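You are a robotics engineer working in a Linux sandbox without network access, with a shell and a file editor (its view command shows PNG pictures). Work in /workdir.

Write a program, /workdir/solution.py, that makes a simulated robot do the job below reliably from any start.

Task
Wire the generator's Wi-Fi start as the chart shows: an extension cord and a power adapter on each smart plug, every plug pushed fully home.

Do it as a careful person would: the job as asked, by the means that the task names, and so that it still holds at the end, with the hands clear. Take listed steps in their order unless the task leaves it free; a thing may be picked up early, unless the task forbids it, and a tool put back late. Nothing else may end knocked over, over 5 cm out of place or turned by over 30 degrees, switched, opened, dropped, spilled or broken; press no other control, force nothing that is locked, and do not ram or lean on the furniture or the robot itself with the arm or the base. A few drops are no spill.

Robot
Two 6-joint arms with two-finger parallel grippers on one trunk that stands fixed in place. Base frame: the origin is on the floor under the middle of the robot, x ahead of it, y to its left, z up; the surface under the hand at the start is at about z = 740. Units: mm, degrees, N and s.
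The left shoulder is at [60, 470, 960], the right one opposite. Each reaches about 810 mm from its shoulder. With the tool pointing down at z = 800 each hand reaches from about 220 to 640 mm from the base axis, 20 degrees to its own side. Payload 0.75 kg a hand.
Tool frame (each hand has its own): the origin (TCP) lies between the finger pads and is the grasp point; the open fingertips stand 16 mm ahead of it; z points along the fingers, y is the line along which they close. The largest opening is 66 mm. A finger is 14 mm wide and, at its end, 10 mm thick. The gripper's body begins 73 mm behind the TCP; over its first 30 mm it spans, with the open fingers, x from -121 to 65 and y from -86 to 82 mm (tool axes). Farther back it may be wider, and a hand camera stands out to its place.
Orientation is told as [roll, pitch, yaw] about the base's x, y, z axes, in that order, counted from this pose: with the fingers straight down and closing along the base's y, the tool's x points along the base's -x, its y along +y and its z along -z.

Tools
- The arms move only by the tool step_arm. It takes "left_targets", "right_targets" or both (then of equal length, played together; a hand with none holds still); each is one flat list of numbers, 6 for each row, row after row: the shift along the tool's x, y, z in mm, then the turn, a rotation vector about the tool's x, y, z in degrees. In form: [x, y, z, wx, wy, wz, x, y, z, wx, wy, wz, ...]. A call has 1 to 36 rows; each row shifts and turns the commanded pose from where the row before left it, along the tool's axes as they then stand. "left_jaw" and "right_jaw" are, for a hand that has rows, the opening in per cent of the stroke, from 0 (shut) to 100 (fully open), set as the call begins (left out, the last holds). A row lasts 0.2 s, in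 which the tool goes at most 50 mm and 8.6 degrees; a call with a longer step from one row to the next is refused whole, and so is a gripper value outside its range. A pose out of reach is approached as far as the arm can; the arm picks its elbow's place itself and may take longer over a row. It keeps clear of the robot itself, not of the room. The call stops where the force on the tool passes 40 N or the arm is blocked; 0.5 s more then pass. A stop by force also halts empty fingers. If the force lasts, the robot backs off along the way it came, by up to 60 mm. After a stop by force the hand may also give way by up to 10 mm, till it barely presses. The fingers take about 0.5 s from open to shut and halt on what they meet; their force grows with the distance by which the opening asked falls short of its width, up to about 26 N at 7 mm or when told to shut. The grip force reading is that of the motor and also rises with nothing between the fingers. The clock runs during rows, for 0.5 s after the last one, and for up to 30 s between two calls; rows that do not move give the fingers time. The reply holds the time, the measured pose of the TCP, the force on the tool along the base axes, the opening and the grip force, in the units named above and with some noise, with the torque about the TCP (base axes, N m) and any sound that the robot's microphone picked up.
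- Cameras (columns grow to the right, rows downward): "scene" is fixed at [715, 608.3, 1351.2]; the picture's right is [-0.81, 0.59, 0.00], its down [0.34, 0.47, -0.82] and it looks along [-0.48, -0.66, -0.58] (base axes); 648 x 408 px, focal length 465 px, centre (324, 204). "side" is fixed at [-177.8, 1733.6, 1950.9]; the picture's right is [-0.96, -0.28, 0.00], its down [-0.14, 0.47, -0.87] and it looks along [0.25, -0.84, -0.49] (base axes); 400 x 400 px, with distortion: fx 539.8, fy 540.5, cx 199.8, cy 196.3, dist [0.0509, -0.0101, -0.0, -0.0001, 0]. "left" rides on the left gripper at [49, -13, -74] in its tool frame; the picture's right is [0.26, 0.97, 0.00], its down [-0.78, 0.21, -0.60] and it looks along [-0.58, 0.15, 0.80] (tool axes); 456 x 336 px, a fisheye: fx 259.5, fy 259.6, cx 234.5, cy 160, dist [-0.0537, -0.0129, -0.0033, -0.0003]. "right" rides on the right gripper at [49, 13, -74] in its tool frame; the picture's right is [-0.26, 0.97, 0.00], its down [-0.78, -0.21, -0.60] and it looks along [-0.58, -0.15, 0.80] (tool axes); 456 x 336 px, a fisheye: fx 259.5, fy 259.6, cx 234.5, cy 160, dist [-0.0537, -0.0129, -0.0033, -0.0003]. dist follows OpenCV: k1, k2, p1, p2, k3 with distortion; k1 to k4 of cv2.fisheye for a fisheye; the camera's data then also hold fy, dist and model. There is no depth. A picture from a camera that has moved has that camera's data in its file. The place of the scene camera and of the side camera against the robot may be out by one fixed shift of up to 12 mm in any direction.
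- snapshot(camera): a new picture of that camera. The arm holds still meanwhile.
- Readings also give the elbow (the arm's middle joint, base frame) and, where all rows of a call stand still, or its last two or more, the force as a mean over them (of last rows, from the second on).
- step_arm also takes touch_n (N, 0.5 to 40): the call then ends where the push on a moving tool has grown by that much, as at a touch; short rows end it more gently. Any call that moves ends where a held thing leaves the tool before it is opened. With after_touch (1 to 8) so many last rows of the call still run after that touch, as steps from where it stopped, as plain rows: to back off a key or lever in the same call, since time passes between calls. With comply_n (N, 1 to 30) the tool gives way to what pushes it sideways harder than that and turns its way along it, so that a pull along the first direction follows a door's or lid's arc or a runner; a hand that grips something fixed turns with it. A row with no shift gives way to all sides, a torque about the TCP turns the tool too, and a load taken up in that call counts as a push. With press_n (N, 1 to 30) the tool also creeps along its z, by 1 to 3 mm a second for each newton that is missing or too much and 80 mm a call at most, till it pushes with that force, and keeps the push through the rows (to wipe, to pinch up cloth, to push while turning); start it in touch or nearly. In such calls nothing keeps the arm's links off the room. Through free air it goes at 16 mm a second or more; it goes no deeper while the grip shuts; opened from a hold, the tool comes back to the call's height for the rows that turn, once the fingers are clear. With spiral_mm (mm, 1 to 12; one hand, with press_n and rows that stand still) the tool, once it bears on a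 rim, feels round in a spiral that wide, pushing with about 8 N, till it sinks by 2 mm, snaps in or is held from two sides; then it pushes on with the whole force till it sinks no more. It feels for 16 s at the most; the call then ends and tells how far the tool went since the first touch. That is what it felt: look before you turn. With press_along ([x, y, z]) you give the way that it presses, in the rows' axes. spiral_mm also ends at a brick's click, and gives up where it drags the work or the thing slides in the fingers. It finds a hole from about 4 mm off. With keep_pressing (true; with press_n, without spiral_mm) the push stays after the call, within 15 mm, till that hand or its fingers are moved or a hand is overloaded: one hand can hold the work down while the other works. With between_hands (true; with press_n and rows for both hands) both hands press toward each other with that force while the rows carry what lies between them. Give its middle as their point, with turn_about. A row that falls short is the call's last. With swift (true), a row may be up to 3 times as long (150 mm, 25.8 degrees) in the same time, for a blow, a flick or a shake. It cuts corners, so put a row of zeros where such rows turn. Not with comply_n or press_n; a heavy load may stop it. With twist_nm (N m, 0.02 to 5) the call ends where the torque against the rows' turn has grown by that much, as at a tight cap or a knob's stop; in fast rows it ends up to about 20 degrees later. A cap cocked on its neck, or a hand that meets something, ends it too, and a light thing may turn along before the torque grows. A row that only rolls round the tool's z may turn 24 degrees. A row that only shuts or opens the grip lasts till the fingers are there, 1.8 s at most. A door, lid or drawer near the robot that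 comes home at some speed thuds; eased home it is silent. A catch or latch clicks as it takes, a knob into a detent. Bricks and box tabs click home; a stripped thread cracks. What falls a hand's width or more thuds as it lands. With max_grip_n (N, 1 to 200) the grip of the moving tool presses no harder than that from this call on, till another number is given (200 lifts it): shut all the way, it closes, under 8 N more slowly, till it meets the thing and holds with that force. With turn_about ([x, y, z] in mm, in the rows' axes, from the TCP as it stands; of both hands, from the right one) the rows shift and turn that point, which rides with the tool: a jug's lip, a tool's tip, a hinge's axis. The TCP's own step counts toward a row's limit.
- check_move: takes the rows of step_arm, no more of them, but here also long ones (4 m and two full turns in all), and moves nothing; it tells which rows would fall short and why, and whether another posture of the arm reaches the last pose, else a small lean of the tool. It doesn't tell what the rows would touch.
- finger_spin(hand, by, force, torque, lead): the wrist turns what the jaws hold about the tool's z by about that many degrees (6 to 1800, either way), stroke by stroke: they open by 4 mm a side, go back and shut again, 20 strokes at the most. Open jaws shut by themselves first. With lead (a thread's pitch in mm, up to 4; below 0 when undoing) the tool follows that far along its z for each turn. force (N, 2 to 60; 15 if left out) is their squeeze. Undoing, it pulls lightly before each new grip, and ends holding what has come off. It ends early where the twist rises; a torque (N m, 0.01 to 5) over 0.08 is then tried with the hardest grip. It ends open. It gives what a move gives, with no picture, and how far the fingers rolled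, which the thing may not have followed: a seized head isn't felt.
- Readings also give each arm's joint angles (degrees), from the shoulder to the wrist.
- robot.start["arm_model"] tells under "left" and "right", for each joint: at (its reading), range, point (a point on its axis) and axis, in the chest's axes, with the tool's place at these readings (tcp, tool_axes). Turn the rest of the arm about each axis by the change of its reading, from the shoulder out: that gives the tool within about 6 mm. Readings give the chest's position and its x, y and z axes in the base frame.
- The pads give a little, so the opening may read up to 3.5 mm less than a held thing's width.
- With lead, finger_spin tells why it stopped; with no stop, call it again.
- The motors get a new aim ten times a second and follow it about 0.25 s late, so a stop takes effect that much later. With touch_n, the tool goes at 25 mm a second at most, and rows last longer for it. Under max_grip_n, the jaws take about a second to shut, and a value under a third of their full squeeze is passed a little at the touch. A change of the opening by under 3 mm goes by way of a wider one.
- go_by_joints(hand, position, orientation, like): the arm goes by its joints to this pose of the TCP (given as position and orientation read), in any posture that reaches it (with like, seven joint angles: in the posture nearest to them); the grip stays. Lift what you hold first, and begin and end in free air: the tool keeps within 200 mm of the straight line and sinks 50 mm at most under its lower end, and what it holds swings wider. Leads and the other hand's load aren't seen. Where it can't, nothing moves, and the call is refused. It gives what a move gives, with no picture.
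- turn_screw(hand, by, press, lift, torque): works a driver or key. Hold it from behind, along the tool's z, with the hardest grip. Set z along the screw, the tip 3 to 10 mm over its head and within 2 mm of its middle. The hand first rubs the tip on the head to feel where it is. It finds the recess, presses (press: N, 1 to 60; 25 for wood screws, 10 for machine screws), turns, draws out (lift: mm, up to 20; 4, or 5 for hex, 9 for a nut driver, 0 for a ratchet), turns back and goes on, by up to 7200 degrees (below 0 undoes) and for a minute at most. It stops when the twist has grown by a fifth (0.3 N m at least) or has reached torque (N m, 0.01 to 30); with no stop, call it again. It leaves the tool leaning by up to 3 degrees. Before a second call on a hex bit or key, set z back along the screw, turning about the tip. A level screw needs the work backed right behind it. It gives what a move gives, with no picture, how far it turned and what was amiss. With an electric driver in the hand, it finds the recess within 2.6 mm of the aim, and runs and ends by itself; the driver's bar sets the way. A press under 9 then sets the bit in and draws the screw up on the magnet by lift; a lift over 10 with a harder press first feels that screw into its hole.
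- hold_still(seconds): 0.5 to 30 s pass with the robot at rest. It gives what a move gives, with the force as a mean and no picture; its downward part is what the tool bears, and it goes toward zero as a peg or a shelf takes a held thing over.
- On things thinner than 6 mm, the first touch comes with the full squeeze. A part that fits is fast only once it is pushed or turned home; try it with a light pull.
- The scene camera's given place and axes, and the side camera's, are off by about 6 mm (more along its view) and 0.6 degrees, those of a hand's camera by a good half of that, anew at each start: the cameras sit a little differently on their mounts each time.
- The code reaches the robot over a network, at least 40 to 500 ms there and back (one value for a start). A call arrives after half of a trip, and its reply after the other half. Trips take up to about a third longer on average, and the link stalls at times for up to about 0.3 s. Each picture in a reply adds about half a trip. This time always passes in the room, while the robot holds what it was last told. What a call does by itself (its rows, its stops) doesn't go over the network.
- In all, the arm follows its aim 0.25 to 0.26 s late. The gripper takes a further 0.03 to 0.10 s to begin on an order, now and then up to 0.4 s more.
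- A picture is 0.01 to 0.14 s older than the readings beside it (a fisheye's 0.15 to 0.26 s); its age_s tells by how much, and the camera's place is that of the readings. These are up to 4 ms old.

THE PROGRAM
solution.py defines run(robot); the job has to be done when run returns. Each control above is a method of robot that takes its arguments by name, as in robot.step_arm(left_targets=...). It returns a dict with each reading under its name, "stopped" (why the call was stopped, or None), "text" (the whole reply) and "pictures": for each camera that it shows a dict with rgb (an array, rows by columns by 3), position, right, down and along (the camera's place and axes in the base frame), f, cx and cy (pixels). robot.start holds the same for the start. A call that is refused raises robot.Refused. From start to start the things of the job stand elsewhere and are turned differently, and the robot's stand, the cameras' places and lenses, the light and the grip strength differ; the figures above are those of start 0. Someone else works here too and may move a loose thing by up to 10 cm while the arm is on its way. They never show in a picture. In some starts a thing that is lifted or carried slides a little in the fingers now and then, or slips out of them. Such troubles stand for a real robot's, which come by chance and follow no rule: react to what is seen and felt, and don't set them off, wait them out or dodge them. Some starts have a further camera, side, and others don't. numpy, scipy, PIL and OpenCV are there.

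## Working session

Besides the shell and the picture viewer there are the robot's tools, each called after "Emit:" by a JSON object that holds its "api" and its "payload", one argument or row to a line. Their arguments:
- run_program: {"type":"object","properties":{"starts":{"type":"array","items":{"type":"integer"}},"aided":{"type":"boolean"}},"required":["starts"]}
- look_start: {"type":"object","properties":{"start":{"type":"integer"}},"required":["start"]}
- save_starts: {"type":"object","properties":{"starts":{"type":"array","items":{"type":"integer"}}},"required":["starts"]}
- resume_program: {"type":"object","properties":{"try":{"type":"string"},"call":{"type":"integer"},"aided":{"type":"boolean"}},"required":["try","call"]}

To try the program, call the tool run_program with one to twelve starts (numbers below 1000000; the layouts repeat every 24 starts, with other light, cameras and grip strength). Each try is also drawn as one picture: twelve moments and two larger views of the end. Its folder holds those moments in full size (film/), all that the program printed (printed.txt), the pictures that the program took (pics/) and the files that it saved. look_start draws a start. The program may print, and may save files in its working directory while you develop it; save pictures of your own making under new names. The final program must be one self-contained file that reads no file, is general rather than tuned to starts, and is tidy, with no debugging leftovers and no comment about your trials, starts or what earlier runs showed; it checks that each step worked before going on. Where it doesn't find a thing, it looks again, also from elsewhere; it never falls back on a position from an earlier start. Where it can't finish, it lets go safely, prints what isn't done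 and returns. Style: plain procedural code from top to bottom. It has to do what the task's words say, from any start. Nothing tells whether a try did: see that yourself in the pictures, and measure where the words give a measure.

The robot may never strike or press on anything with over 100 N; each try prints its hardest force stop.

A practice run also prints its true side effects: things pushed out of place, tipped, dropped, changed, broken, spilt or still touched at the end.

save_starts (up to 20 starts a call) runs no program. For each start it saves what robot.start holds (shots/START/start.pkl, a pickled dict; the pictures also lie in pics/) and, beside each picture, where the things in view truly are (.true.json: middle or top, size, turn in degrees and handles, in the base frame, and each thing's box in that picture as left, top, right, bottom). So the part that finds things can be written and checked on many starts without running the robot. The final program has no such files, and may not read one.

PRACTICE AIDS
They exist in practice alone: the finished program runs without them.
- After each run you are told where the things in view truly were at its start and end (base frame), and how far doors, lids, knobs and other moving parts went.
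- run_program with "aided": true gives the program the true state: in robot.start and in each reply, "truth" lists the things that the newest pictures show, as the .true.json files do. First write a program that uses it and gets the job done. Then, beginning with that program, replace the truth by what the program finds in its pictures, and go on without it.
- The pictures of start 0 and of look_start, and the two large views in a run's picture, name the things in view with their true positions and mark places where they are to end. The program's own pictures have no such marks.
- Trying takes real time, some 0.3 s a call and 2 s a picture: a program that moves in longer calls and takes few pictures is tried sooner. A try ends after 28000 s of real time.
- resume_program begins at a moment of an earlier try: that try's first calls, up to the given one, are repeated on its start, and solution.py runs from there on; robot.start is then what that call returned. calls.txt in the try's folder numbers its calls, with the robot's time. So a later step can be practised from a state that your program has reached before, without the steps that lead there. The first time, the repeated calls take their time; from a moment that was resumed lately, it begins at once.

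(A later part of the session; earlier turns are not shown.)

```bash
cd /workdir; cat src/g_look.py src/h_handle.py
```

```text
# ---------------------------------------------------------------- looking

ALIKE = [('green socket', 'green plug'), ('orange socket', 'orange plug'), ('green smart plug',), ('red smart plug',),
         ('START adapter', 'STOP adapter'), ('START barrel', 'STOP barrel')]
FIXTURES = {'outlet': 'left', 'relay': 'right'}
MOUNTS = {'left': pose((48.55, -12.87, -73.9), (-31.147, -23.986, 72.427)),
          'right': pose((48.55, 12.87, -73.9), (-25.684, -33.359, 100.793))}
BIAS_SPREAD = np.array([.7, .7, .7, 2, 2, 2])


def find_mount(hand, picture):
    """Where the camera truly sits on the hand, from the fingertips in its picture."""
    view, shape, given = develop(picture), fingers(STROKE), inverse(MOUNTS[hand])
    fits = [fit(view, shape, T, (4, 4, 4, .3, .3, .3), prior=given)
            for T in [given] + search(view, shape, [given], 25)]
    return inverse(max(fits, key=lambda found: found['match'])['T'])


def place_camera(view):
    arm = ARMS[view['hand']]
    view['tool'] = forward(view['hand'], view['joints'] + arm['bias'])
    view['camera'] = view['tool'] @ arm['mount']
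    view['maps'] = {}


def look(hand, picture=None):
    """A view from a hand's camera, with what the two hands hide in it."""
    view = develop(picture or ROBOT['robot'].snapshot(camera=hand)['pictures'][hand])
    view.update(hand=hand, joints=read_joints(hand))
    place_camera(view)
    other = inverse(view['camera']) @ tool_now(OTHER[hand])
    body = {'solids': [(carry(T, brick(low, high)), None) for T, low, high, _ in HAND_BLOCKS]}
    view['covering'] = (covers(fingers(opening_now(hand)), inverse(ARMS[hand]['mount']))
                        + covers(fingers(opening_now(OTHER[hand])), other) + covers(body, other))
    pixels = np.dstack(np.indices(view['blank'].shape)[::-1])
    view['masked'] = view['blank'] | hidden(rays(view, pixels), view['covering'], .015)
    return view


def look_at(hand, point, direction, distance):
    """Takes a view of a point from as steeply above as the arm can, leaning about the given way."""
    room, points = obstacles(hands=[OTHER[hand]]), laden_points(hand)
    for swing, tilt in sorted(product((0, 25, -25, 50, -50, 90, -90), (25, 10, -5, -20)),
                              key=lambda choice: abs(choice[0]) / 40 - choice[1] / 15):
        T = leaning((0, 0, 0), direction + swing, tilt)
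        T = pose(point - carry(T @ MOUNTS[hand], np.multiply((0, -.17, .985), distance))) @ T
        if ease(hand, [T, raised(T, -25)], points, room) > .7:
            travel(hand, T)
            return look(hand)
    return None


def park(hand):
    travel(hand, leaning((330, 330 * SIDE[hand], 930), -90 * SIDE[hand], 35), **jaw(hand, STROKE))


def sightings(views, name):
    """Everything that the views show of this thing's kind."""
    shape = shape_of(name)
    if family(name) == 'cord':
        shape = SHAPES[name.replace('plug', 'socket')]
    return [found for view in views for found in detect(view, shape, family(name) == 'cord')]


def plausible(name, found, within):
    """Whether a sighting lies at about the right height, and not on the chart."""
    shape = SHAPES[kind_of(name)]
    centre = middle(shape, seen_pose(found))
    height = seen_pose(found)[2, 3] - BENCH - shape['rest']
    if name in FIXTURES:
        return abs(height) < within and centre[1] * SIDE[FIXTURES[name]] > 80
    on_chart = centre[0] > 650
    if 'chart' in PLACES:
        x, y, _ = carry(inverse(PLACES['chart']), centre)
        on_chart = x > 5 and abs(y) < 225
    return -within < height < within + 30 and not on_chart


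def assign(names, seen, least):
    """Gives the best distinct sightings to the loose ones among things that look alike; returns those it placed."""
    shape = SHAPES[kind_of(names[0])]
    held = [arm['holds'] for arm in ARMS.values()]
    loose = [name for name in names if name not in SEATS and name not in held]
    taken = [middle(shape, PLACES[name]) for name in names if name not in loose]
    chosen = []
    for found in sorted(seen, key=lambda found: -found['quality']):
        centre = middle(shape, seen_pose(found))
        if (found['quality'] > least and plausible(names[0], found, 10) and len(chosen) < len(loose)
                and all(length(centre - other) > 20 for other in taken)):
            taken.append(centre)
            chosen.append(found)

    def cost(name, found):
        way = min(length(seen_pose(found)[:3, 3] - PLACES[name][:3, 3]), 150) if name in PLACES else 0
        return way + (100 * prong_match(found) * (1 if 'socket' in name else -1) if family(name) == 'cord' else 0)

    order = min(permutations(loose, len(chosen)), key=lambda order: sum(map(cost, order, chosen)))
    for name, found in zip(order, chosen):
        note_place(name, seen_pose(found))
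    return order


def calibrate_arms(marks):
    """Finds the joints' biases under which all sightings of each flat thing agree and lie level on the bench."""
    names = sorted({name for name, _ in marks})
    starts = {name: seen_pose(found) for name, found in sorted(marks, key=lambda mark: mark[1]['quality'])}
    views = {id(found['view']): found['view'] for _, found in marks}
    noise = np.diag([1, 1, 2, .5, .5, .5])
    weights = [np.linalg.cholesky(np.linalg.inv(np.linalg.inv(found['H'] + 1e-4 * np.eye(6)) + noise)).T
               for _, found in marks]

    def misses(values):
        biases = dict(zip(SIDE, values[:12].reshape(2, 6)))
        cameras = {key: forward(view['hand'], view['joints'] + biases[view['hand']]) @ ARMS[view['hand']]['mount']
                   for key, view in views.items()}
        lying = {name: pose((x, y, BENCH + SHAPES[kind_of(name)]['rest']), (0, 0, yaw))
                 for name, (x, y, yaw) in zip(names, values[12:].reshape(-1, 3))}
        return np.concatenate([values[:12] / np.tile(BIAS_SPREAD, 2)] + [
            weight @ offset(inverse(cameras[id(found['view'])] @ found['T']) @ lying[name])
            for weight, (name, found) in zip(weights, marks)])

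    values = np.concatenate([ARMS[hand]['bias'] for hand in SIDE]
                            + [(*starts[name][:2, 3], heading(starts[name])) for name in names])
    for loss in ('soft_l1', 'cauchy'):
        values = least_squares(misses, values, loss=loss, max_nfev=15).x
    for hand, bias in zip(SIDE, values[:12].reshape(2, 6)):
        ARMS[hand]['bias'] = bias


def find_chart(views):
    yaws = np.arange(-40, 41, 2)
    scores = sum(tally(view, SHAPES['chart'], yaws) for view in views)
    k, i, j = np.unravel_index(np.argmax(scores), scores.shape)
    PLACES['chart'] = pose((*GRID[i, j], BENCH), (0, 0, yaws[k]))


def interpret(views, seen):
    """Calibrates the arms on what the survey saw and places everything; tells whether all was found."""
    PLACES.clear()
    marks = [(name, found) for name in ('outlet', 'relay', 'green smart plug', 'red smart plug')
             for view in views for found in sorted(seen[name], key=lambda found: -found['quality'])
             if found['view'] is view and found['quality'] > .5 and plausible(name, found, 25)]
    for _ in range(2):
        calibrate_arms(list({(name, id(found['view'])): (name, found) for name, found in marks[::-1]}.values()))
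        for view in views:
            place_camera(view)
        PLACES.clear()
        find_chart(views)
        marks = []
        for names in ALIKE + [(name,) for name in FIXTURES]:
            marks += [(name, found) for name in assign(names, seen[names[0]], .55) if family(name) != 'cord'
                      for found in sorted(seen[names[0]], key=lambda found: -found['quality'])
                      if found['quality'] > .5 and length(offset(inverse(PLACES[name]) @ seen_pose(found))) < 20]
    return len(PLACES) == 13


def pair_leads():
    """Each adapter lies side by side with its own barrel plug; the nearer pair is taken for START."""
    adapters = sorted((PLACES['START adapter'], PLACES['STOP adapter']), key=lambda T: T[0, 3])
    barrels = min(permutations((PLACES['START barrel'], PLACES['STOP barrel'])), key=lambda order: sum(
        np.sqrt(length(offset(inverse(a) @ b) - (0, -64, -9, 0, 0, 0))) for a, b in zip(adapters, order)))
    for label, adapter_pose, barrel_pose in zip(('START', 'STOP'), adapters, barrels):
        PLACES[label + ' adapter'], PLACES[label + ' barrel'] = adapter_pose, barrel_pose


def survey(views):
    """Looks over the bench with both hands, again from other sides while anything is missing."""
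    spots_to_see = {'left': [(380, 140, -90), (550, 200, 180), (480, 0, -100), (400, 60, 190)],
                    'right': [(360, -220, 90), (550, -290, 180), (520, -160, 100), (480, -20, 100)]}
    seen = {name: sightings(views, name) for name in [names[0] for names in ALIKE] + list(FIXTURES)}
    for swing, distance in ((0, 270), (-35, 220), (30, 300)):
        for hand in SIDE:
            for x, y, direction in spots_to_see[hand]:
                view = look_at(hand, np.array((x, y, BENCH + 20)), direction + swing * SIDE[hand], distance)
                if view:
                    views.append(view)
                    for name in seen:
                        seen[name] += sightings([view], name)
            park(hand)
        if interpret(views, seen):
            pair_leads()
            return True
    return False


def find(hand, name):
    """Looks for a thing where it was last seen, then round about, and notes all that it sees."""
    last = middle(SHAPES[kind_of(name)], PLACES[name])
    near = [((0, 0), 0, 200), ((0, 0), -50, 270), ((-60, 70), 0, 250), ((-60, -70), 0, 250), ((70, 0), -90, 250)]
    trips = [(hand, last + (*shift, 0), swing, distance) for shift, swing, distance in near]
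    trips += [(looker, np.array((x, y * SIDE[looker], BENCH)), 0, 280) for looker in (hand, OTHER[hand])
              if not ARMS[looker]['holds'] for x in (320, 500) for y in (0, 170, 340)]
    for looker, point, swing, distance in trips:
        if looker != hand:
            park(hand)
        view = look_at(looker, point, (swing - 90) * SIDE[looker], distance)
        placed = [other for names in ALIKE if view and any(other not in SEATS for other in names)
                  for other in assign(names, sightings([view], names[0]), .58 if name in names else .72)]
        if looker != hand:
            park(looker)
        if name in placed:
            return
    raise Trouble(f'the {name} is nowhere to be seen')


def begin(robot):
    ROBOT.update(robot=robot, reply=robot.start, snapped=False)
    PLACES.clear()
    SEATS.clear()
    for hand in SIDE:
        ARMS[hand] = {'aim': read_joints(hand), 'bias': np.zeros(6), 'holds': None, 'grasp': None,
                      'lead': np.array([SAG - FRICTION, SAG + FRICTION]),
                      'mount': find_mount(hand, robot.start['pictures'][hand])}
    return [look(hand, robot.start['pictures'][hand]) for hand in SIDE]


# ---------------------------------------------------------------- picking up and putting down

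# The fingers lean toward the thing's x axis turned by facing and swing; the pads meet it at point, where it is
# width across; the fingertips stay above the bench by clear.
Grasp = namedtuple('Grasp', 'point width facing swing tilt clear cost')
PADS = {'cord': ((-14, 0), 26.6, 2.), 'barrel': ((-12, 0), 12.6, 1.5),
        'smart plug': ((-18.5, 5.1), 61.7, 3.), 'adapter': ((-18, 0), 55.4, 3.)}


def working_grasps(name, facing=0):
    """The grasps that leave a thing's mating face free and in the camera's sight."""
    point, width, clear = PADS[family(name)]
    swings = (0, 5, -5, 10, -10) if width < 30 else (0,)
    return [Grasp(point, width, facing, swing, tilt, clear, abs(swing) / 25 + cost)
            for tilt, cost in {35: 0, 32: .15, 39: .15, 43: .4, 29.5: .45}.items() for swing in swings]


def carrying_grasps(name):
    """The grasps that serve just to move a thing: also by its tail, or across its faces beside the prongs."""
    point, width, clear = PADS[family(name)]
    holds = [(point, width, 0, clear, 0)] + {
        'cord': [((-40, 0), 17, 0, 3, .3)], 'barrel': [],
        'smart plug': [((-18.5, 22), 37.1, 90, 9, .1), ((-18.5, -19), 37.1, 90, 9, .2)],
        'adapter': [((-18, y), 35.9, 90, 9, .2) for y in (-20, 20)]}[family(name)]
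    return [Grasp(point, width, facing + flip, swing, tilt, clear, cost + abs(tilt) / 150 + abs(swing) / 40)
            for point, width, facing, clear, cost in holds for flip in (0, 180)
            for swing in ((0, 12, -12) if width < 40 else (0,)) for tilt in (0, 12, -12, 24, -24, 35, -35, -43, -50)]


def grasp_opening(grasp):
    return min(round(grasp.width + (20 if grasp.facing % 180 else 11) + abs(grasp.swing) / 4), STROKE)


def grasp_pose(name, T, grasp):
    """The tool's pose for a grasp on a thing that lies at T."""
    up = T[:3, 2] * np.sign(T[2, 2]) if family(name) in ('smart plug', 'adapter') else np.array((0, 0, 1.))
    side = np.cross(up, T[:3, 0]) / length(np.cross(up, T[:3, 0]))
    frame = pose(carry(T, (*grasp.point, 0)), np.c_[T[:3, 0], side, np.cross(T[:3, 0], side)])
    tilt = np.radians(grasp.tilt)
    reach = (SHAPES[kind_of(name)]['rest'] - grasp.clear - 7 * abs(np.sin(tilt))) / np.cos(tilt)
    return frame @ leaning((0, 0, 0), grasp.facing + grasp.swing, grasp.tilt) @ pose((0, 0, reach - 16))


def downward(T):
    """The way to come down to a grasp so that the camera keeps the thing in sight."""
    way = T[:3, :3] @ (-.574, 0, .819) - (0, 0, 1)
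    return way / length(way)


def hovering(T, height):
    return pose(-height * downward(T)) @ T


def grasp_ease(hand, name, T, grasp, room):
    goal = grasp_pose(name, T, grasp)
    return ease(hand, [goal, hovering(goal, 40)], hand_points(grasp_opening(grasp)), room, floor=-6)


def best_grasps(hands, name, grasps, room, least):
    """The hands and grasps that can take a thing where it lies with the least ease given, the best first."""
    rated = [(grasp_ease(hand, name, PLACES[name], grasp, room), hand, grasp) for hand in hands for grasp in grasps]
    return [choice[1:] for choice in sorted(rated, key=lambda choice: choice[2].cost - choice[0]) if choice[0] > least]


def places_near(name, T, turns):
    """Flat poses for a thing round about a pose, the nearest first."""
    shifts = np.arange(-200, 201, 25)
    centre = middle(SHAPES[kind_of(name)], np.eye(4)) * (1, 1, 0)
    x, y, _ = carry(T, centre)
    for dx, dy, yaw in sorted(product(shifts, shifts, turns), key=lambda c: np.hypot(c[0], c[1]) + abs(c[2])):
        if 280 < x + dx < 580 and -420 < y + dy < 330:
            yield pose((x + dx, y + dy, BENCH + SHAPES[kind_of(name)]['rest']), (0, 0, heading(T) + yaw)) @ pose(-centre)


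def free_place(hand, name, grasp, then=None):
    """The nearest place where a hand can lay a thing clear of others, and where another grasp can then take it."""
    room, body = obstacles([name]), load_points(name)
    start = solve(hand, grasp_pose(name, PLACES[name], grasp))
    turns = (0, 15, -15, 30, -30) + (() if family(name) == 'cord' else (60, -60, 90, -90, 135, -135, 180))
    for T in places_near(name, PLACES[name], turns):
        if ((not then or grasp_ease(then[0], name, T, then[1], room) > .55) and clearance(carry(T, body), room) > 10
                and grasp_ease(hand, name, T, grasp, room) > .15
                and abs(solve(hand, grasp_pose(name, T, grasp)) - start).max() < 200):
            return T
    return None


def sight(hand, name, radius, least):
    """Looks at a thing from close by and notes where it lies."""
    view, shape = look(hand), shape_of(name)
    round_shape = family(name) in ('cord', 'barrel')
    turns = [(roll, 0, yaw) for yaw in ((-8, 0, 8) if radius > 10 else (0,))
             for roll in ((0, 90) if family(name) == 'cord' and radius > 10 else (0,))]
    found = refine(view, shape, PLACES[name], radius, (6, 6, 3, 8 if round_shape else 2, 3, 6), turns)
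    if found['match'] < least or colour_share(view, shape, found['T']) < .5:
        raise Trouble(f'the {name} is not where it was')
    note_place(name, seen_pose(found))


def take(hand, name, grasp, working):
    """Comes down on a thing, guided by the camera, shuts the fingers and lifts it."""
    def goal():
        return grasp_pose(name, PLACES[name], grasp)

    over = 2 * SHAPES[kind_of(name)]['rest'] - grasp.clear + 4
    room_to_err = np.clip((grasp_opening(grasp) - grasp.width) / 6, .8, 2)
    travel(hand, hovering(goal(), over + 30), **jaw(hand, grasp_opening(grasp)))
    sight(hand, name, 30, .55 if working else .4)
    for _ in range(6):
        run_up(hand, hovering(goal(), over), downward(goal()))
        sight(hand, name, 6, .55 if working else .4)
        miss = offset(inverse(hovering(goal(), over)) @ tool_now(hand))
        if abs(miss[1]) < room_to_err and length(miss[:3]) < 3 and length(miss[3:]) < 3:
            break
    else:
        raise Trouble(f'the hand does not settle over the {name}')
    go_on(hand, goal(), 8)
    if length(tool_now(hand)[:3, 3] - goal()[:3, 3]) > 5:
        raise Trouble(f'something is in the way at the {name}')
    grip(hand, 0)
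    flat = pose((0, 0, 0), (0 if PLACES[name][2, 2] > 0 or family(name) != 'smart plug' else 180, 0, 0))
    inside = inverse(grasp_pose(name, flat, grasp._replace(swing=0))) @ flat
    if family(name) == 'cord' and working and 18 < opening_now(hand) < 23:
        inside = inside @ pose(rotation=(90, 0, 0))
    elif abs(opening_now(hand) - grasp.width + 1) > (3 if working else 7):
        raise Trouble(f'the fingers did not shut squarely on the {name}')
    ARMS[hand].update(holds=name, grasp=inside, hold=grasp._replace(swing=0))
    go_straight(hand, hovering(tool_now(hand), 30))


def held_pose(hand):
    return tool_now(hand) @ ARMS[hand]['grasp']


def check_grasp(hand):
    """Measures how the thing sits in the fingers, and that it still sits well."""
    arm = ARMS[hand]
    pivot = carry(inverse(arm['grasp']), (0, 0, 6))
    view = look(hand)
    fits = [refine(view, shape_of(arm['holds']), held_pose(hand) @ pose(pivot, pitch * arm['grasp'][1, :3])
                   @ pose(-pivot), 12, (4, 4, 4, 5, 5, 5)) for pitch in (0, -12, 12)]
    found = max(fits, key=lambda found: found['match'])
    if found['match'] < .55:
        raise Trouble(f'the {arm["holds"]} is not seen in the fingers')
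    arm['grasp'] = arm['mount'] @ found['T']
    pads = carry(inverse(arm['grasp']), (0, 0, 8))
    lean = np.degrees(np.arcsin(abs(arm['grasp'][2, 0])))
    if abs(pads[0] - arm['hold'].point[0]) > 7 or length(pads[1:] - (arm['hold'].point[1], 0)) > 9 or not 25 < lean < 52:
        raise Trouble(f'the {arm["holds"]} has shifted in the fingers')


def let_go(hand):
    """Opens the fingers and draws the hand back."""
    arm = ARMS[hand]
    if arm['holds'] and arm['holds'] not in SEATS:
        note_place(arm['holds'], held_pose(hand))
    arm['holds'] = None
    grip(hand, opening_now(hand) + 12)
    T = tool_now(hand)
    go_straight(hand, raised(T @ pose((0, 0, -25)), 25))


def put_down(hand, T):
    arm = ARMS[hand]
    goal = grasp_pose(arm['holds'], T, arm['hold'])
    travel(hand, hovering(goal, 25), pace=25)
    go_straight(hand, goal, pace=8)
    let_go(hand)


def fetch(hand, name, grasps, slack_mm):
    """Moves a thing, with either hand, to where the given hand can take it well; tells whether it could."""
    hands = [mover for mover in SIDE if not ARMS[mover]['holds']]
    room = obstacles([name], shrink=slack_mm)
    for mover, grasp in best_grasps(hands, name, carrying_grasps(name), room, 0)[:12:2]:
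        place = free_place(mover, name, grasp, (hand, grasps[0]))
        if place is not None:
            if mover != hand:
                park(hand)
                find(mover, name)
            take(mover, name, grasp, False)
            put_down(mover, place)
            if mover != hand:
                park(mover)
            return True
    return False


def within_reach(hand, name, facing=0):
    """Finds a thing and, if need be, moves it until a working grasp is possible; returns that grasp."""
    grasps = working_grasps(name, facing)
    for _ in range(4):
        find(hand, name)
        for slack_mm, least in ((0, .1), (8, 0)):
            choices = best_grasps([hand], name, grasps, obstacles([name], shrink=slack_mm), least)
            if choices:
                return choices[0][1]
            if fetch(hand, name, grasps, slack_mm):
                break
        else:
            break
    raise Trouble(f'the {name} is out of reach')


def pick(hand, name, facing=0):
    take(hand, name, within_reach(hand, name, facing), True)
    check_grasp(hand)
```

```bash
cd /workdir; cat dev_arm.py dev0.py dev1.py; cat off.py; cat show.py devviz.py mont.py; ls old runs
```

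```text
# ---------------------------------------------------------------- the arms

SIDE = {'left': 1., 'right': -1.}
LOWEST = np.array([-172, -100, -85, -172, 12, -172.])
HIGHEST = np.array([172, 68, 85, 172, 122, 172.])
WRIST_TO_TOOL = np.array([[0., 0, 1], [0, 1, 0], [-1, 0, 0]])
LINKS = [(2, (0, 0, 0)), (1, (60, 0, 300)), (1, (0, 0, 0)), (0, (300, 0, 0)), (1, (0, 0, 0)), (0, (200, 0, 0))]
FRICTION = np.array([.16, 1.0, .35, .1, .17, .1])
SAG = np.array([.05, -.7, .2, 0, -.1, 0])
ROBOT = {}
HANDS = {hand: {} for hand in SIDE}


def tool(position, yaw, tilt):
    R = turn((0, 0, yaw)) @ turn((0, tilt, 0)) @ np.diag([-1., 1, -1])
    return pose(position, R)


def forward(hand, joints):
    T = pose((60, 470 * SIDE[hand], 960))
    for (axis, link), angle in zip(LINKS, joints):
        T = T @ pose(rotation=np.eye(3)[axis] * angle) @ pose(link)
    return T @ pose(rotation=WRIST_TO_TOOL)


def solve(hand, T):
    wrist = T[:3, 3] - 200 * T[:3, 2] - (60, 470 * SIDE[hand], 960)
    upper, bend = np.hypot(60, 300), np.arctan2(60, 300)
    span = length(wrist)
    shoulder = np.arccos(np.clip((upper ** 2 + span ** 2 - 300 ** 2) / (2 * upper * span), -1, 1))
    elbow = np.arccos(np.clip((upper ** 2 + 300 ** 2 - span ** 2) / (2 * upper * 300), -1, 1))
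    rise = np.arctan2(wrist[2], length(wrist[:2]))
    q = np.degrees([np.arctan2(wrist[1], wrist[0]), np.pi / 2 - rise - shoulder - bend, np.pi / 2 - elbow + bend])
    forearm = turn((0, 0, q[0])) @ turn((0, q[1] + q[2], 0))
    return np.r_[q, Rotation.from_matrix(forearm.T @ T[:3, :3] @ WRIST_TO_TOOL.T).as_euler('XYX', degrees=True)]


def slack(hand, T):
    q = solve(hand, T)
    return min((q - LOWEST).min(), (HIGHEST - q).min())


def reading(hand):
    reply = ROBOT['reply']
    R = Rotation.from_euler('xyz', reply[hand + '_orientation'], degrees=True).as_matrix()
    return pose(reply[hand + '_position'], R @ np.diag([-1., 1, -1]))


def begin(robot):
    ROBOT.update(robot=robot, reply=robot.start)
    for hand in SIDE:
        HANDS[hand].update(aim=reading(hand), lead=np.array([SAG - FRICTION, SAG + FRICTION]))


def play(paths, **options):
    count = max(map(len, paths.values()))
    for first in range(0, count, 36):
        arguments = dict(options)
        for hand, path in paths.items():
            aims = (path + path[-1:] * count)[first:min(first + 36, count)]
            rows = [offset(inverse(a) @ b) for a, b in zip([HANDS[hand]['aim']] + aims, aims)]
            arguments[hand + '_targets'] = np.ravel(rows).tolist()
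            HANDS[hand]['aim'] = aims[-1]
        reply = ROBOT['reply'] = ROBOT['robot'].step_arm(**arguments)
        ROBOT.setdefault('calls', []).append(({h: (HANDS[h]['aim'], reading(h)) for h in SIDE}, {k: v for k, v in reply.items() if k not in ('pictures', 'truth')}))
        extra = [l for l in reply['text'].split('\n') if not l.startswith(('time', 'left_', 'right_', 'chest', 'left joints', 'right joints', 'truth', 'stops so far'))]
        if extra: print('   TEXT', extra)
        if reply['stopped'] or 'out of reach' in reply['text']:
            for hand in paths:
                HANDS[hand]['aim'] = reading(hand)
            return False
    return True


def between(hand, start, end, mm=35, degrees=7.5, straight=False):
    qa, qb = solve(hand, start), solve(hand, end)
    change = offset(inverse(start) @ end)
    for count in range(1, 400):
        parts = np.linspace(0, 1, count + 1)
        path = [start @ step(change * t) if straight else forward(hand, qa + (qb - qa) * t) for t in parts]
        rows = np.array([offset(inverse(a) @ b) for a, b in zip(path, path[1:])])
        if np.linalg.norm(rows[:, :3], axis=1).max() < mm and np.linalg.norm(rows[:, 3:], axis=1).max() < degrees:
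            break
    floor = min(start[2, 3], end[2, 3])
    return [pose((0, 0, max(0, floor - T[2, 3]))) @ T for T in path[1:]]


def led(hand, start, end):
    q = solve(hand, end)
    change = q - solve(hand, start)
    low, high = HANDS[hand]['lead']
    return forward(hand, q + (low + high) / 2 + (high - low) / 2 * np.clip(change / .04, -1, 1))


def move(hand, T, mm=35, degrees=7.5, straight=False, rest=1, **options):
    start = reading(hand)
    path = between(hand, HANDS[hand]['aim'], led(hand, start, T), mm, degrees, straight)
    done = play({hand: path + path[-1:] * rest}, **options)
    q = solve(hand, reading(hand))
    change = q - solve(hand, start)
    lead = solve(hand, HANDS[hand]['aim']) - q
    ROBOT.setdefault('log', []).append((hand, solve(hand, start), solve(hand, T), q, lead))
    return done


def settle(hand, T, within=1., tries=4, **options):
    for _ in range(tries):
        before = reading(hand)
        if not move(hand, T, straight=True, mm=15, **options):
            return False
        q = solve(hand, reading(hand))
        change = q - solve(hand, before)
        lead = solve(hand, HANDS[hand]['aim']) - q
        expected = np.where(change > 0, *HANDS[hand]['lead'][::-1])
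        HANDS[hand]['lead'] += np.where(np.abs(change) > .1, .5 * np.clip(lead - expected, -1, 1), 0) * [1, 1, 1, .5, .5, .5]
        if length(reading(hand)[:3, 3] - T[:3, 3]) < within:
            break
    return True


def grip(hand, opening, rows=4, **options):
    return play({hand: [HANDS[hand]['aim']] * rows}, **{hand + '_jaw': float(np.clip(opening / .662, 0, 100))}, **options)


def jacobian(hand, q):
    """Shift (m) and turn of the TCP in base axes for each joint's turn."""
    T = pose((60, 470 * SIDE[hand], 960))
    points, axes = [], []
    for (axis, link), angle in zip(LINKS, q):
        points.append(T[:3, 3])
        axes.append(T[:3, axis])
        T = T @ pose(rotation=np.eye(3)[axis] * angle) @ pose(link)
    return np.c_[np.cross(axes, T[:3, 3] - points) / 1000, axes].T
import pickle, time
np.set_printoptions(precision=2, suppress=True, linewidth=170)
MOUNT={'left':pose([48.55,-12.87,-73.9],[-31.147,-23.986,72.427]),'right':pose([48.55,12.87,-73.9],[-25.684,-33.359,100.793])}
LOG=[]
def snap(c,tag=''):
    r=ROBOT['robot'].snapshot(camera=c)
    LOG.append(dict(tag=tag,cam=c,pic=r['pictures'][c],read={k:v for k,v in ROBOT['reply'].items() if k!='pictures'},truth=r.get('truth')))
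    return r['pictures'][c]
def save():
    pickle.dump(LOG,open('log.pkl','wb')); pickle.dump(ROBOT.get('log'),open('moves.pkl','wb'))
    pickle.dump(ROBOT.get('calls'),open('calls.pkl','wb'))

def campose(pic):
    u,_,vt=np.linalg.svd(np.array([pic['right'],pic['down'],pic['along']]).T)
    return pose(pic['position'],u@vt)

def calibrate(hand, pic):
    view=develop(pic); F=fingers(66.2)
    cov=()
    T0=inverse(MOUNT[hand])
    T=search(view,F,[T0],25,cov)[0]
    r=fit(view,F,T,[4,4,4,.3,.3,.3],cov,prior=T0)
    HANDS[hand]['mount']=inverse(r['T'])
    print('mount',hand,offset(inverse(MOUNT[hand])@HANDS[hand]['mount']),r['match'])

def look(hand,tag=''):
    pic=snap(hand,tag); view=develop(pic)
    view['tool']=reading(hand); view['mount']=HANDS[hand]['mount']; view['camera']=view['tool']@view['mount']
    view['cover']=covers(fingers(ROBOT['reply'][hand+'_opening']),inverse(view['mount']))
    LOG[-1]['mount']=view['mount']; LOG[-1]['fits']=[]
    return view

def locate(view,kind,guess,radius=30,yaws=(0,),spread=(20,20,20,6,6,20),cover=()):
    S=SHAPES[kind]; T0=inverse(view['camera'])@guess; cov=list(view['cover'])+list(cover)
    C=search(view,S,[T0@pose(rotation=(0,0,y)) for y in yaws],radius,cov,keep=2) if radius else [T0]
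    R=[fit(view,S,T,spread,cov,prior=T0) for T in C] or [dict(T=T0,match=0,share=0)]
    r=max(R,key=lambda r:r['match'])
    LOG[-1]['fits'].append((kind,r['T'],cov))
    r['W']=view['camera']@r['T']; r['in']=view['mount']@r['T']
    if ROBOT.get('loud'): print('  fit',kind,'m %.2f sh %.2f'%(r['match'],r['share']),'d',offset(inverse(guess)@r['W']))
    return r

REST={'cord':750.5,'smart':755.5,'adapter':755.,'barrel':746.4}
def truth_pose(t):
    n=t['name']; c=np.array(t['centre'],float)
    if 'smart' in n: return pose(c,(0,0,t['yaw']-90))@pose((10.9,-5.1,0))
    d=10.5 if 'barrel' in n else 15.8 if 'adapter' in n else 25.8 if 'socket' in n else 18.2
    return pose(c,(0,0,t['yaw']+90))@pose((d,0,0))
def truth(name,k=0):
    return truth_pose([t for t in ROBOT['robot'].start['truth'] if t['name']==name][k])
def grasp_pose(x,y,height,tilt=35,clear=1.5):
    c,s=np.cos(np.radians(tilt)),np.sin(np.radians(tilt))
    zc=17-(height-clear-4.9*s)/c
    return tool((x,y,0),180,tilt)@pose((-3,0,-zc))
def level(W):
    return pose(W[:3,3],(0,0,heading(W)))
def lift(T,dz): return pose((0,0,dz))@T
def F(h): 
    r=ROBOT['reply']; return np.array(r[h+'_force']),np.array(r[h+'_torque']),r[h+'_opening'],r[h+'_finger_force']
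def pick(h,kind,W,G,opening=66):
    T=level(W)@G
    move(h,lift(T,120),**{h+'_jaw':opening/.662}); move(h,lift(T,60),straight=True)
    for dz in (60,25,12):
        if dz<60: settle(h,lift(T,dz),2,2)
        v=look(h,kind); r=locate(v,kind,W,50 if dz==60 else 12,(-10,0,10)); W=r['W']
        T=W@G
    settle(h,T,1,3); print('at',offset(inverse(T)@reading(h)),F(h))
    v=look(h,kind); locate(v,kind,W,0)
    grip(h,0,6); print('shut',F(h))
    move(h,lift(T,60),straight=True,mm=15); print('up',F(h))
    v=look(h,kind); r=locate(v,kind,v['tool']@inverse(G),15,spread=(5,5,5,8,8,8))
    return r['in']

def both(kinds,I,tag=''):
    """joint fit of two held parts in both cameras; returns the right part in the left part's axes"""
    V={h:look(h,tag) for h in SIDE}; out={}
    for k,h in enumerate(SIDE):
        o='right' if h=='left' else 'left'; v=V[h]; LOG.append(LOG.pop(-2))
        r=locate(v,kinds[h],v['tool']@I[h],6,spread=(3,3,3,5,5,5)); I[h]=r['in']; out[h]=[r]
    for k,h in enumerate(SIDE):
        o='right' if h=='left' else 'left'; v=V[h]; LOG.append(LOG.pop(-2))
        cov=covers(SHAPES[kinds[h]],out[h][0]['T'])+covers(fingers(ROBOT['reply'][o+'_opening']),inverse(v['camera'])@V[o]['tool'])
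        out[h].append(locate(v,kinds[o],V[o]['tool']@I[o],30,spread=(8,8,8,5,5,5),cover=cov))
    a=inverse(out['left'][0]['T'])@out['left'][1]['T']; b=inverse(out['right'][1]['T'])@out['right'][0]['T']
    f=pose(rotation=(0,0,180))
    print(tag,'L',offset(a@f),'R',offset(b@f),'read',offset(inverse(V['left']['tool']@I['left'])@V['right']['tool']@I['right']@f),[round(r['match'],2) for h in SIDE for r in out[h]])
    return a,b

STIFF=np.array([150,300,300,60,130,12.5])
FLIP=pose(rotation=(0,0,180))
def pair(K,I,E,tag=''):
    """E: correction such that X = inv(L@I) @ R@I @ E"""
    V={h:look(h,tag) for h in SIDE}
    X0=inverse(V['left']['tool']@I['left'])@V['right']['tool']@I['right']
    P=[X0@E]+[inverse(V[h]['mount'])@I[h] for h in SIDE]
    C=[V[h]['cover']+covers(fingers(ROBOT['reply'][o+'_opening']),Q@inverse(I[o])) for h,o,Q in(('left','right',P[1]@P[0]),('right','left',P[2]@inverse(P[0])))]
    P,m,s=fit_pair([V[h] for h in SIDE],[SHAPES[K[h]] for h in SIDE],P,P,[[5,5,5,4,4,4]]+[[1,1,1,2,2,2]]*2,C,(8,6,4,3,2,1.5,1,1))
    for k,h in enumerate(SIDE): I[h]=V[h]['mount']@P[k+1]
    LOG[-2]['fits']=[(K['left'],P[1],C[0]),(K['right'],P[1]@P[0],C[0])]; LOG[-1]['fits']=[(K['right'],P[2],C[1]),(K['left'],P[2]@inverse(P[0]),C[1])]
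    X0=inverse(V['left']['tool']@I['left'])@V['right']['tool']@I['right']
    E=inverse(X0)@P[0]
    print(tag,'X',offset(P[0]@FLIP),'E',offset(E)[:3],'m %.2f'%min(m),'F',F('right')[0])
    return P[0],E
def loaded(h,T,point,force,way=None):
    """aim that holds the tool at T while it pushes with force (base axes) at point"""
    q=solve(h,T); J=jacobian(h,q); low,high=HANDS[h]['lead']
    s=0 if way is None else np.clip((solve(h,pose(way)@T)-q)/.03,-1,1)
    return forward(h,q+(low+high)/2+(high-low)/2*s+np.degrees(J.T@np.r_[force,np.cross(point-T[:3,3],force)/1000]/STIFF))
def glide(aims,mm=3,deg=1.5,rest=2,**kw):
    P={h:between(h,HANDS[h]['aim'],T,mm,deg,True) for h,T in aims.items()}; n=max(map(len,P.values()))
    P={h:[HANDS[h]['aim']@step(offset(inverse(HANDS[h]['aim'])@T)*min(1,(k+1)/n)) for k in range(n+rest)] for h,T in aims.items()}
    return play(P,**kw)

def run_up(h,T,way,trim):
    q=solve(h,T); dq=solve(h,pose(way)@T)-q; s=np.sign(dq); back=s*np.maximum(np.abs(dq)*6,.3)
    a=forward(h,q+SAG+trim-back-s*FRICTION)
    P=between(h,HANDS[h]['aim'],a,12,3,True)+[a]+[forward(h,q+SAG+trim+s*FRICTION-back*t) for t in (1,.75,.5,.3,.15,0,0)]
    play({h:P}); return solve(h,reading(h))-q
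def brace(h):
    return loaded(h,reading(h),np.zeros(3),np.zeros(3))
def joined(*parts):
    return {'solids':[(carry(T,v),m) for S,T in parts for v,m in S['solids']],'marks':[(carry(T,v),m) for S,T in parts for v,m in S['marks']]}
def bare(S): return {'solids':[s for s in S['solids'] if len(s[0])>4],'marks':S['marks']}
def mate(K,I,E,gap=15.2):
    glide({'left':brace('left')})
    at=lambda g,y=0,z=0:reading('left')@I['left']@pose((g,y,z))@FLIP@inverse(E)@inverse(I['right'])
    now=lambda:offset(inverse(reading('left')@I['left'])@reading('right')@I['right']@E@FLIP)
    move('right',at(28),straight=True,mm=20); X,E=pair(K,I,E,'a')
    trim=np.zeros(6)
    for k in range(10):
        way=-(reading('left')@I['left'])[:3,0]
        trim-=(.9 if k==0 else .6)*run_up('right',at(18.5 if k==0 else 16.7),way,trim)
        X,E=pair(K,I,E,'run'); n=now()
        if length(n[1:3])<1.1:
            d=at(11.5)[:3,3]-reading('right')[:3,3]
            A=HANDS['right']['aim']; play({'right':[pose(d*t)@A for t in (.2,.4,.6,.8,1,1)]}); print('   in?',now(),F('right')[0])
            if now()[0]<13.8: break
    t0={h:reading(h) for h in SIDE}; W=reading('left')@I['left']; a=W[:3,0]
    for f in (6,12,15,18,21,24,27):
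        TR=W@pose((now()[0]-1,0,0))@FLIP@inverse(E)@inverse(I['right'])
        glide({'left':loaded('left',t0['left'],W[:3,3],a*f),'right':loaded('right',TR,W[:3,3],-a*f,-a)},mm=2)
        print(f,now(),F('left')[0],F('right')[0])
        if 'snap' in ROBOT['reply']['text']: break
    glide({'left':brace('left'),'right':brace('right')}); X,E=pair(K,I,E,'end')
    return E
import pickle,json,glob,time,sys,types
exec(''.join(open(f).read() for f in sorted(glob.glob('/workdir/src/*.py'))))
exec(open('/workdir/devviz.py').read())
from mont import mont
np.set_printoptions(precision=2, suppress=True, linewidth=170)
NAME={'short orange cord socket':'orange socket','short orange cord plug':'orange plug','short green cord socket':'green socket','short green cord plug':'green plug','power adapter':'adapter','barrel plug':'barrel','green taped smart plug':'green smart plug','red taped smart plug':'red smart plug'}
def truth_pose(t):
    n=t['name']; c=np.array(t['centre'],float)
    if 'smart' in n: return pose(c,(0,0,t['yaw']-90))@pose((10.9,-5.1,0))
    d=10.5 if 'barrel' in n else 15.8 if 'adapter' in n else 25.8 if 'socket' in n else 18.2
    return pose(c,(0,0,t['yaw']+90))@pose((d,0,0))
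def truths(s):
    TR={}
    for k in (s%24,s%24+24):
        for f in glob.glob(f'/workdir/shots/{k}/pics/*.true.json') if k==s or s>39 else []:
            for t in json.load(open(f))['things']: TR[t['name'],tuple(t['centre'])]=t
    return list(TR.values())
def fake(s):
    return begin(types.SimpleNamespace(start=pickle.load(open(f'/workdir/shots/{s}/start.pkl','rb'))))
def errors(s):
    out={}
    for n,W in PLACES.items():
        C=[truth_pose(t) for t in truths(s) if NAME.get(t['name'])==kind_of(n)]
        if C: T=min(C,key=lambda T:length(T[:3,3]-W[:3,3])); out[n]=np.r_[W[:3,3]-T[:3,3],wrap(heading(W)-heading(T))].round(1)
    return out
def layouts(): return {**pickle.load(open('/workdir/lay0.pkl','rb')),**pickle.load(open('/workdir/lay1.pkl','rb'))}
def topview(P,sc=.42,extra=()):
    im=np.full((int(620*sc),int(1050*sc),3),235,np.uint8); px=lambda p:np.int32(np.c_[(500-p[:,1])*sc,(800-p[:,0])*sc])
    for n,T in P.items():
        col=(0,140,255) if 'orange' in n else (0,0,255) if 'red' in n else (0,140,0) if 'green' in n else (0,0,0) if ' ' in n else (150,150,150)
        for sol,m in SHAPES[kind_of(n)]['solids']: cv2.fillConvexPoly(im,cv2.convexHull(px(carry(T,sol))),col)
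    for pts,col in extra:
        for p in px(pts): cv2.circle(im,tuple(p),1,col,-1)
    cv2.rectangle(im,(0,0),im.shape[1::-1],(0,0,0)); return im
import sys,pickle
exec(open('src/a_geom.py').read()+open('src/b_shapes.py').read()+open('src/c_vision.py').read()+open('devviz.py').read())
from mont import mont
L=pickle.load(open(sys.argv[1]+'/log.pkl','rb')); idx=eval(sys.argv[2]) if len(sys.argv)>2 else range(len(L))
for l in L: SHAPES.update(l.get('shapes',{}))
s=float(sys.argv[3]) if len(sys.argv)>3 else 1.3
ims=[];lab=[]
for i in idx:
    l=L[i]
    if 'fits' in l: ims.append(draw(develop(l['pic']),[(SHAPES[k],T,c) for k,T,c in l['fits']],s))
    else: ims.append(cv2.resize(np.ascontiguousarray(l['pic']['rgb'][...,::-1]),(int(456*s),int(336*s))))
    lab.append(f"{i} {l['cam']} {l['tag']}")
mont(ims,int(1830/(456*s)),'v/a.png',1,lab)
def draw(view, items, s=2, box=None):
    im=np.clip(view['rgb'][...,::-1]*150,0,255)
    im=(255*(im/255)**.75).astype('uint8')
    im=cv2.resize(im,None,fx=s,fy=s,interpolation=cv2.INTER_CUBIC)
    allp=[]
    for it in items:
        shape,T=it[:2]; cov=it[2] if len(it)>2 else ()
        e=outline(view,shape,T,cov,spacing=2.5)
        if not len(e['pixels']): continue
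        m,c=find_edges(view,e,1.)
        for p,mm,cc in zip(e['pixels'],m,c):
            col=(0,255,255) if cc>.3 and abs(mm)<1 else (255,0,255)
            cv2.circle(im,tuple(np.round(((p+.5)*s-.5)*16).astype(int)),12,col,-1,cv2.LINE_AA,4)
        allp.append(e['pixels'])
    if box:
        p=np.vstack(allp) if allp else np.array([[228,100.]]); c=((p.min(0)+p.max(0))/2*s).astype(int)
        im=np.pad(im,((box,box),(box,box),(0,0)))[c[1]+box//2:c[1]+box//2+box,c[0]+box//2:c[0]+box//2+box].copy()
    return im
def campose(pic):
    R=np.array([pic['right'],pic['down'],pic['along']]).T
    u,_,vt=np.linalg.svd(R)
    return pose(pic['position'],u@vt)
def tcp(read,h):
    return pose(read[h+'_position'],Rotation.from_euler('xyz',read[h+'_orientation'],degrees=True).as_matrix()@np.diag([-1.,1,-1]))
import sys,cv2,numpy as np
def mont(ims,cols,out,s=1.0,labels=None):
    ims=[cv2.imread(i) if isinstance(i,str) else i for i in ims]
    ims=[cv2.resize(i,None,fx=s,fy=s,interpolation=cv2.INTER_CUBIC) if s!=1 else i.copy() for i in ims]
    h=max(i.shape[0] for i in ims);w=max(i.shape[1] for i in ims)
    rows=(len(ims)+cols-1)//cols
    M=np.zeros((rows*h,cols*w,3),np.uint8)
    for k,i in enumerate(ims):
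        if labels: cv2.putText(i,str(labels[k]),(5,18),0,0.55,(0,255,255),1,cv2.LINE_AA)
        M[k//cols*h:k//cols*h+i.shape[0],k%cols*w:k%cols*w+i.shape[1]]=i
    cv2.imwrite(out,M)
if __name__=='__main__':
    f=sys.argv[4:]
    mont(f,int(sys.argv[2]),sys.argv[1],float(sys.argv[3]),[x.split('/')[-1][:-4] for x in f])
old:
an1.py
an2.py
an3.py
an4.py
an5.py
ba.py
base0.py
box0.py
col.py
e1.py
e10.py
e11.py
e12.py
e13.py
e14.py
e15.py
e2.py
e3.py
e4.py
e5.py
e6.py
e7.py
e8.py
e9.py
fing0.py
fing1.py
joint.py
joint0.pkl
joint1.pkl
joint2.py
kin.py
lib0.py
mot0.py
parts1.py
shapes0.py
stat.py
t1.py
up.py

runs:
003_start0
004_start0
004_start1
005_start0
006_start0
007_start0
007_start1
007_start2
008_start0
008_start2
009_start0
010_start0
011_start0
012_start0
013_start0
014_start0
015_start0
016_start0
017_start1
018_start1
019_start1
019_start2
020_start0
021_start0
022_start0
022_start10
022_start15
022_start3
```

View /workdir/start0/pics/000_scene.png

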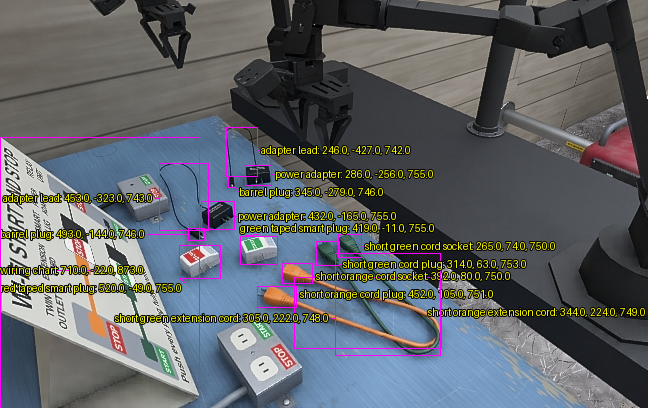

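```bash
cd /workdir; ls runs/022_start0 runs/022_start0/pics runs/022_start0/film; head -30 runs/022_start0/calls.txt | cut -c1-200; cat e17.py; python3 - <<'E'
import json
d=json.load(open('shots/0/pics/000_scene.true.json'))
for t in d['things']: print(t['name'],t['centre'],t['size'],t.get('yaw'))
E
df -h /workdir | tail -1; du -sh runs
```

```text
runs/022_start0:
calls.pkl
calls.txt
film
film.png
log.pkl
moves.pkl
pics
printed.txt
solution.py

runs/022_start0/film:
00_0s.png
01_7s.png
02_13s.png
03_19s.png
04_27s.png
05_32s.png
06_43s.png
07_52s.png
08_58s.png
09_64s.png
10_70s.png
11_70s.png

runs/022_start0/pics:
000_left.json
000_left.png
000_right.json
000_right.png
000_scene.json
000_scene.png
000_side.json
000_side.png
002_left.json
002_left.png
005_left.json
005_left.png
007_left.json
007_left.png
009_left.json
009_left.png
012_left.json
012_left.png
014_left.json
014_left.png
017_left.json
017_left.png
019_left.json
019_left.png
022_right.json
022_right.png
024_right.json
024_right.png
026_right.json
026_right.png
029_right.json
029_right.png
032_right.json
032_right.png
034_right.json
034_right.png
037_right.json
037_right.png
039_right.json
039_right.png
045_left.json
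045_left.png
048_left.json
048_left.png
050_left.json
050_left.png
053_left.json
053_left.png
1 4.3 s step_arm
2 4.3 s snapshot
3 6.6 s step_arm
4 6.6 s snapshot
5 8.7 s step_arm
6 8.7 s snapshot
7 10.9 s step_arm
8 11.0 s snapshot
9 13.4 s step_arm
10 13.5 s snapshot
11 17.2 s step_arm
12 17.2 s snapshot
13 19.5 s step_arm
14 19.5 s snapshot
15 22.8 s step_arm
16 22.8 s snapshot
17 27.0 s step_arm
18 27.0 s snapshot
19 29.2 s step_arm
20 29.3 s snapshot
21 31.9 s step_arm
22 32.0 s snapshot
23 34.2 s step_arm
24 34.3 s snapshot
25 37.4 s step_arm
26 37.4 s snapshot
27 41.1 s step_arm
28 41.1 s snapshot
29 43.4 s step_arm
30 43.4 s snapshot
def run(robot):
    begin(robot); t0=time.time()
    for h in SIDE: calibrate(h,robot.start['pictures'][h])
    for h,s in SIDE.items():
        for x,y,z,d,t in ((330,250,920,-90,35),(430,200,900,-50,35),(420,60,900,-60,35),(380,-40,880,-100,35),(480,20,850,-45,30),(400,150,840,-120,35),(420,250,880,170,-20),(400,120,900,200,0),(330,330,930,-90,35)):
            if h=='right' and y>100: y+=90
            T=tool((x,y*s,z),d*s+180,t)
            if slack(h,T)<2: print('skip',h,x,y,solve(h,T)); continue
            move(h,T,rest=2); look(h,'survey')
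    if abs(robot.start['left_position'][0]-346.7)<.3:
        settle('left',tool((400,20,1050),90,35),3,2)
        for R,p in ((tool((0,0,0),-90,90)@pose(rotation=(0,0,90)),(400,20,890)),(tool((0,0,0),-90,90)@pose(rotation=(0,0,-90)),(400,20,890)),(tool((0,0,0),-90,80),(400,20,920)),(tool((0,0,0),-90,80)@pose(rotation=(0,0,45)),(400,20,920))):
            T=pose(p)@R
            if slack('right',T)<2: print('skip',solve('right',T)); continue
            move('right',T,rest=2); look('left','hand'); LOG[-1]['other']=reading('right')
    save(); print('real',time.time()-t0)
/dev/vda        252G  2.9G   79G   4% /
386M	runsTraceback (most recent call last):
  File "<stdin>", line 3, in <module>
KeyError: 'size'
```

```bash
cd /workdir; python3 - <<'E'
import json
d=json.load(open('shots/0/pics/000_scene.true.json'))
for t in d['things']: print(t)
E
cat runs/022_start0/pics/002_left.json; cat s9.py s11.py
```

```text
{'name': 'short orange extension cord', 'centre': [344.0, 224.0, 749.0], 'corners': [[271.0, 299.0, 751.0], [379.0, 101.0, 750.0], [435.0, 133.0, 751.0], [314.0, 323.0, 746.0]], 'top_z': 753.0, 'box': [294, 277, 441, 348]}
{'name': 'short orange cord socket', 'centre': [392.0, 80.0, 750.0], 'size': [27.0, 21.0, 52.0], 'yaw': -149.0, 'tilt': 91, 'foot_top_z': [739.0, 761.0], 'box': [282, 263, 312, 283]}
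{'name': 'short orange cord plug', 'centre': [452.0, 105.0, 751.0], 'size': [27.0, 21.0, 68.0], 'yaw': -149.0, 'tilt': 89, 'foot_top_z': [740.0, 762.0], 'box': [257, 286, 296, 307]}
{'name': 'short green extension cord', 'centre': [305.0, 222.0, 748.0], 'corners': [[268.0, 99.0, 750.0], [319.0, 96.0, 755.0], [339.0, 320.0, 746.0], [296.0, 328.0, 753.0]], 'top_z': 755.0, 'box': [335, 253, 440, 355]}
{'name': 'short green cord socket', 'centre': [265.0, 74.0, 750.0], 'size': [27.0, 21.0, 52.0], 'yaw': 175.0, 'tilt': 90, 'foot_top_z': [740.0, 761.0], 'box': [338, 234, 361, 257]}
{'name': 'short green cord plug', 'centre': [314.0, 63.0, 753.0], 'size': [27.0, 21.0, 68.0], 'yaw': 172.0, 'tilt': 86, 'foot_top_z': [739.0, 766.0], 'box': [316, 241, 339, 265]}
{'name': 'adapter lead', 'centre': [453.0, -323.0, 743.0], 'corners': [[409.0, -441.0, 741.0], [454.0, -448.0, 741.0], [499.0, -165.0, 746.0], [441.0, -194.0, 755.0]], 'top_z': 756.0, 'box': [159, 163, 208, 230]}
{'name': 'power adapter', 'centre': [432.0, -165.0, 755.0], 'size': [56.0, 30.0, 63.0], 'yaw': 17.0, 'tilt': 90, 'foot_top_z': [740.0, 770.0], 'box': [201, 201, 234, 229]}
{'name': 'barrel plug', 'centre': [493.0, -144.0, 746.0], 'size': [13.0, 13.0, 46.0], 'yaw': 17.0, 'tilt': 90, 'foot_top_z': [740.0, 753.0], 'box': [188, 228, 204, 240]}
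{'name': 'adapter lead', 'centre': [246.0, -427.0, 742.0], 'corners': [[175.0, -532.0, 737.0], [217.0, -548.0, 742.0], [337.0, -299.0, 746.0], [274.0, -283.0, 755.0]], 'top_z': 756.0, 'box': [226, 127, 257, 176]}
{'name': 'power adapter', 'centre': [286.0, -256.0, 755.0], 'size': [56.0, 30.0, 63.0], 'yaw': -24.0, 'tilt': 90, 'foot_top_z': [740.0, 770.0], 'box': [245, 165, 271, 185]}
{'name': 'barrel plug', 'centre': [345.0, -279.0, 746.0], 'size': [13.0, 13.0, 46.0], 'yaw': -24.0, 'tilt': 90, 'foot_top_z': [740.0, 753.0], 'box': [228, 176, 235, 187]}
{'name': 'green taped smart plug', 'centre': [419.0, -11.0, 755.0], 'size': [62.0, 31.0, 52.0], 'yaw': 168.0, 'tilt': 90, 'foot_top_z': [740.0, 771.0], 'box': [240, 236, 277, 264]}
{'name': 'red taped smart plug', 'centre': [520.0, -49.0, 755.0], 'size': [62.0, 31.0, 52.0], 'yaw': -172.0, 'tilt': 90, 'foot_top_z': [740.0, 771.0], 'box': [179, 245, 220, 278]}
{'name': 'wiring chart', 'centre': [710.0, -22.0, 873.0], 'size': [420.0, 193.0, 265.0], 'yaw': -95.0, 'tilt': 0, 'foot_top_z': [740.0, 1005.0], 'box': [0, 137, 199, 408]}
{"position": [341.8, 253.9, 1011.8], "right": [-0.968, -0.2064, 0.1426], "down": [-0.204, 0.9785, 0.0314], "along": [-0.146, 0.0014, -0.9893], "f": 259.5, "cx": 234.5, "cy": 160.0, "fy": 259.6, "dist": [-0.0537, -0.0129, -0.0033, -0.0003], "model": "fisheye", "age_s": 0.159}exec(open('off.py').read())
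for s in map(int,sys.argv[1:]):
    views=fake(s); t0=time.time()
    L=[l for l in pickle.load(open(f'runs/022_start{s}/log.pkl','rb')) if l['tag']=='survey']
    for i in (1,2,5,6,8,9,10,13):
        ROBOT['reply']=L[i]['read']; views.append(look(L[i]['cam'],L[i]['pic']))
    seen = {name: sightings(views, name) for name in [names[0] for names in ALIKE] + list(FIXTURES)}; t1=time.time()
    ok=interpret(views,seen); print(s,ok,ARMS['left']['bias'],ARMS['right']['bias'],'%.0f %.0f s'%(t1-t0,time.time()-t1))
    print('  ',*[f'{k}{v}' for k,v in errors(s).items()]); print('  ',*[(n,PLACES[n][:3,3].round(1).tolist(),round(heading(PLACES[n]))) for n in ('outlet','relay','chart')])
exec(open('off.py').read())
L=layouts(); fake(0)
for s in range(24):
    PLACES.clear(); PLACES.update(L[s][0]); PLACES.setdefault('outlet',pose((0,522,.7))@PLACES['relay']); row=[]
    for n,h in (('START barrel','right'),('STOP barrel','right'),('green smart plug','right'),('green socket','left'),('START adapter','right'),('red smart plug','right'),('orange socket','left'),('STOP adapter','right'),('green plug','left'),('orange plug','left')):
        G=working_grasps(n); res='**NONE**'
        for sl,least in ((0,.1),(8,0)):
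            room=obstacles([n],shrink=sl); R=best_grasps([h],n,G,room,least)
            if R: res='' if not sl else 'nudge'; break
            for mover,g in best_grasps(SIDE,n,carrying_grasps(n),room,0)[:12:2]:
                P=free_place(mover,n,g,(h,G[0]))
                if P is not None: res='fetch%s %s %s %.2f by %d'%('*'*bool(sl),mover[0],(g.point[1],g.facing,g.swing,g.tilt),grasp_ease(mover,n,PLACES[n],g,room),length(P[:3,3]-PLACES[n][:3,3])); break
            else: continue
            break
        if res: row.append(n+' '+res)
        del PLACES[n]
    print(s,'; '.join(row))
```

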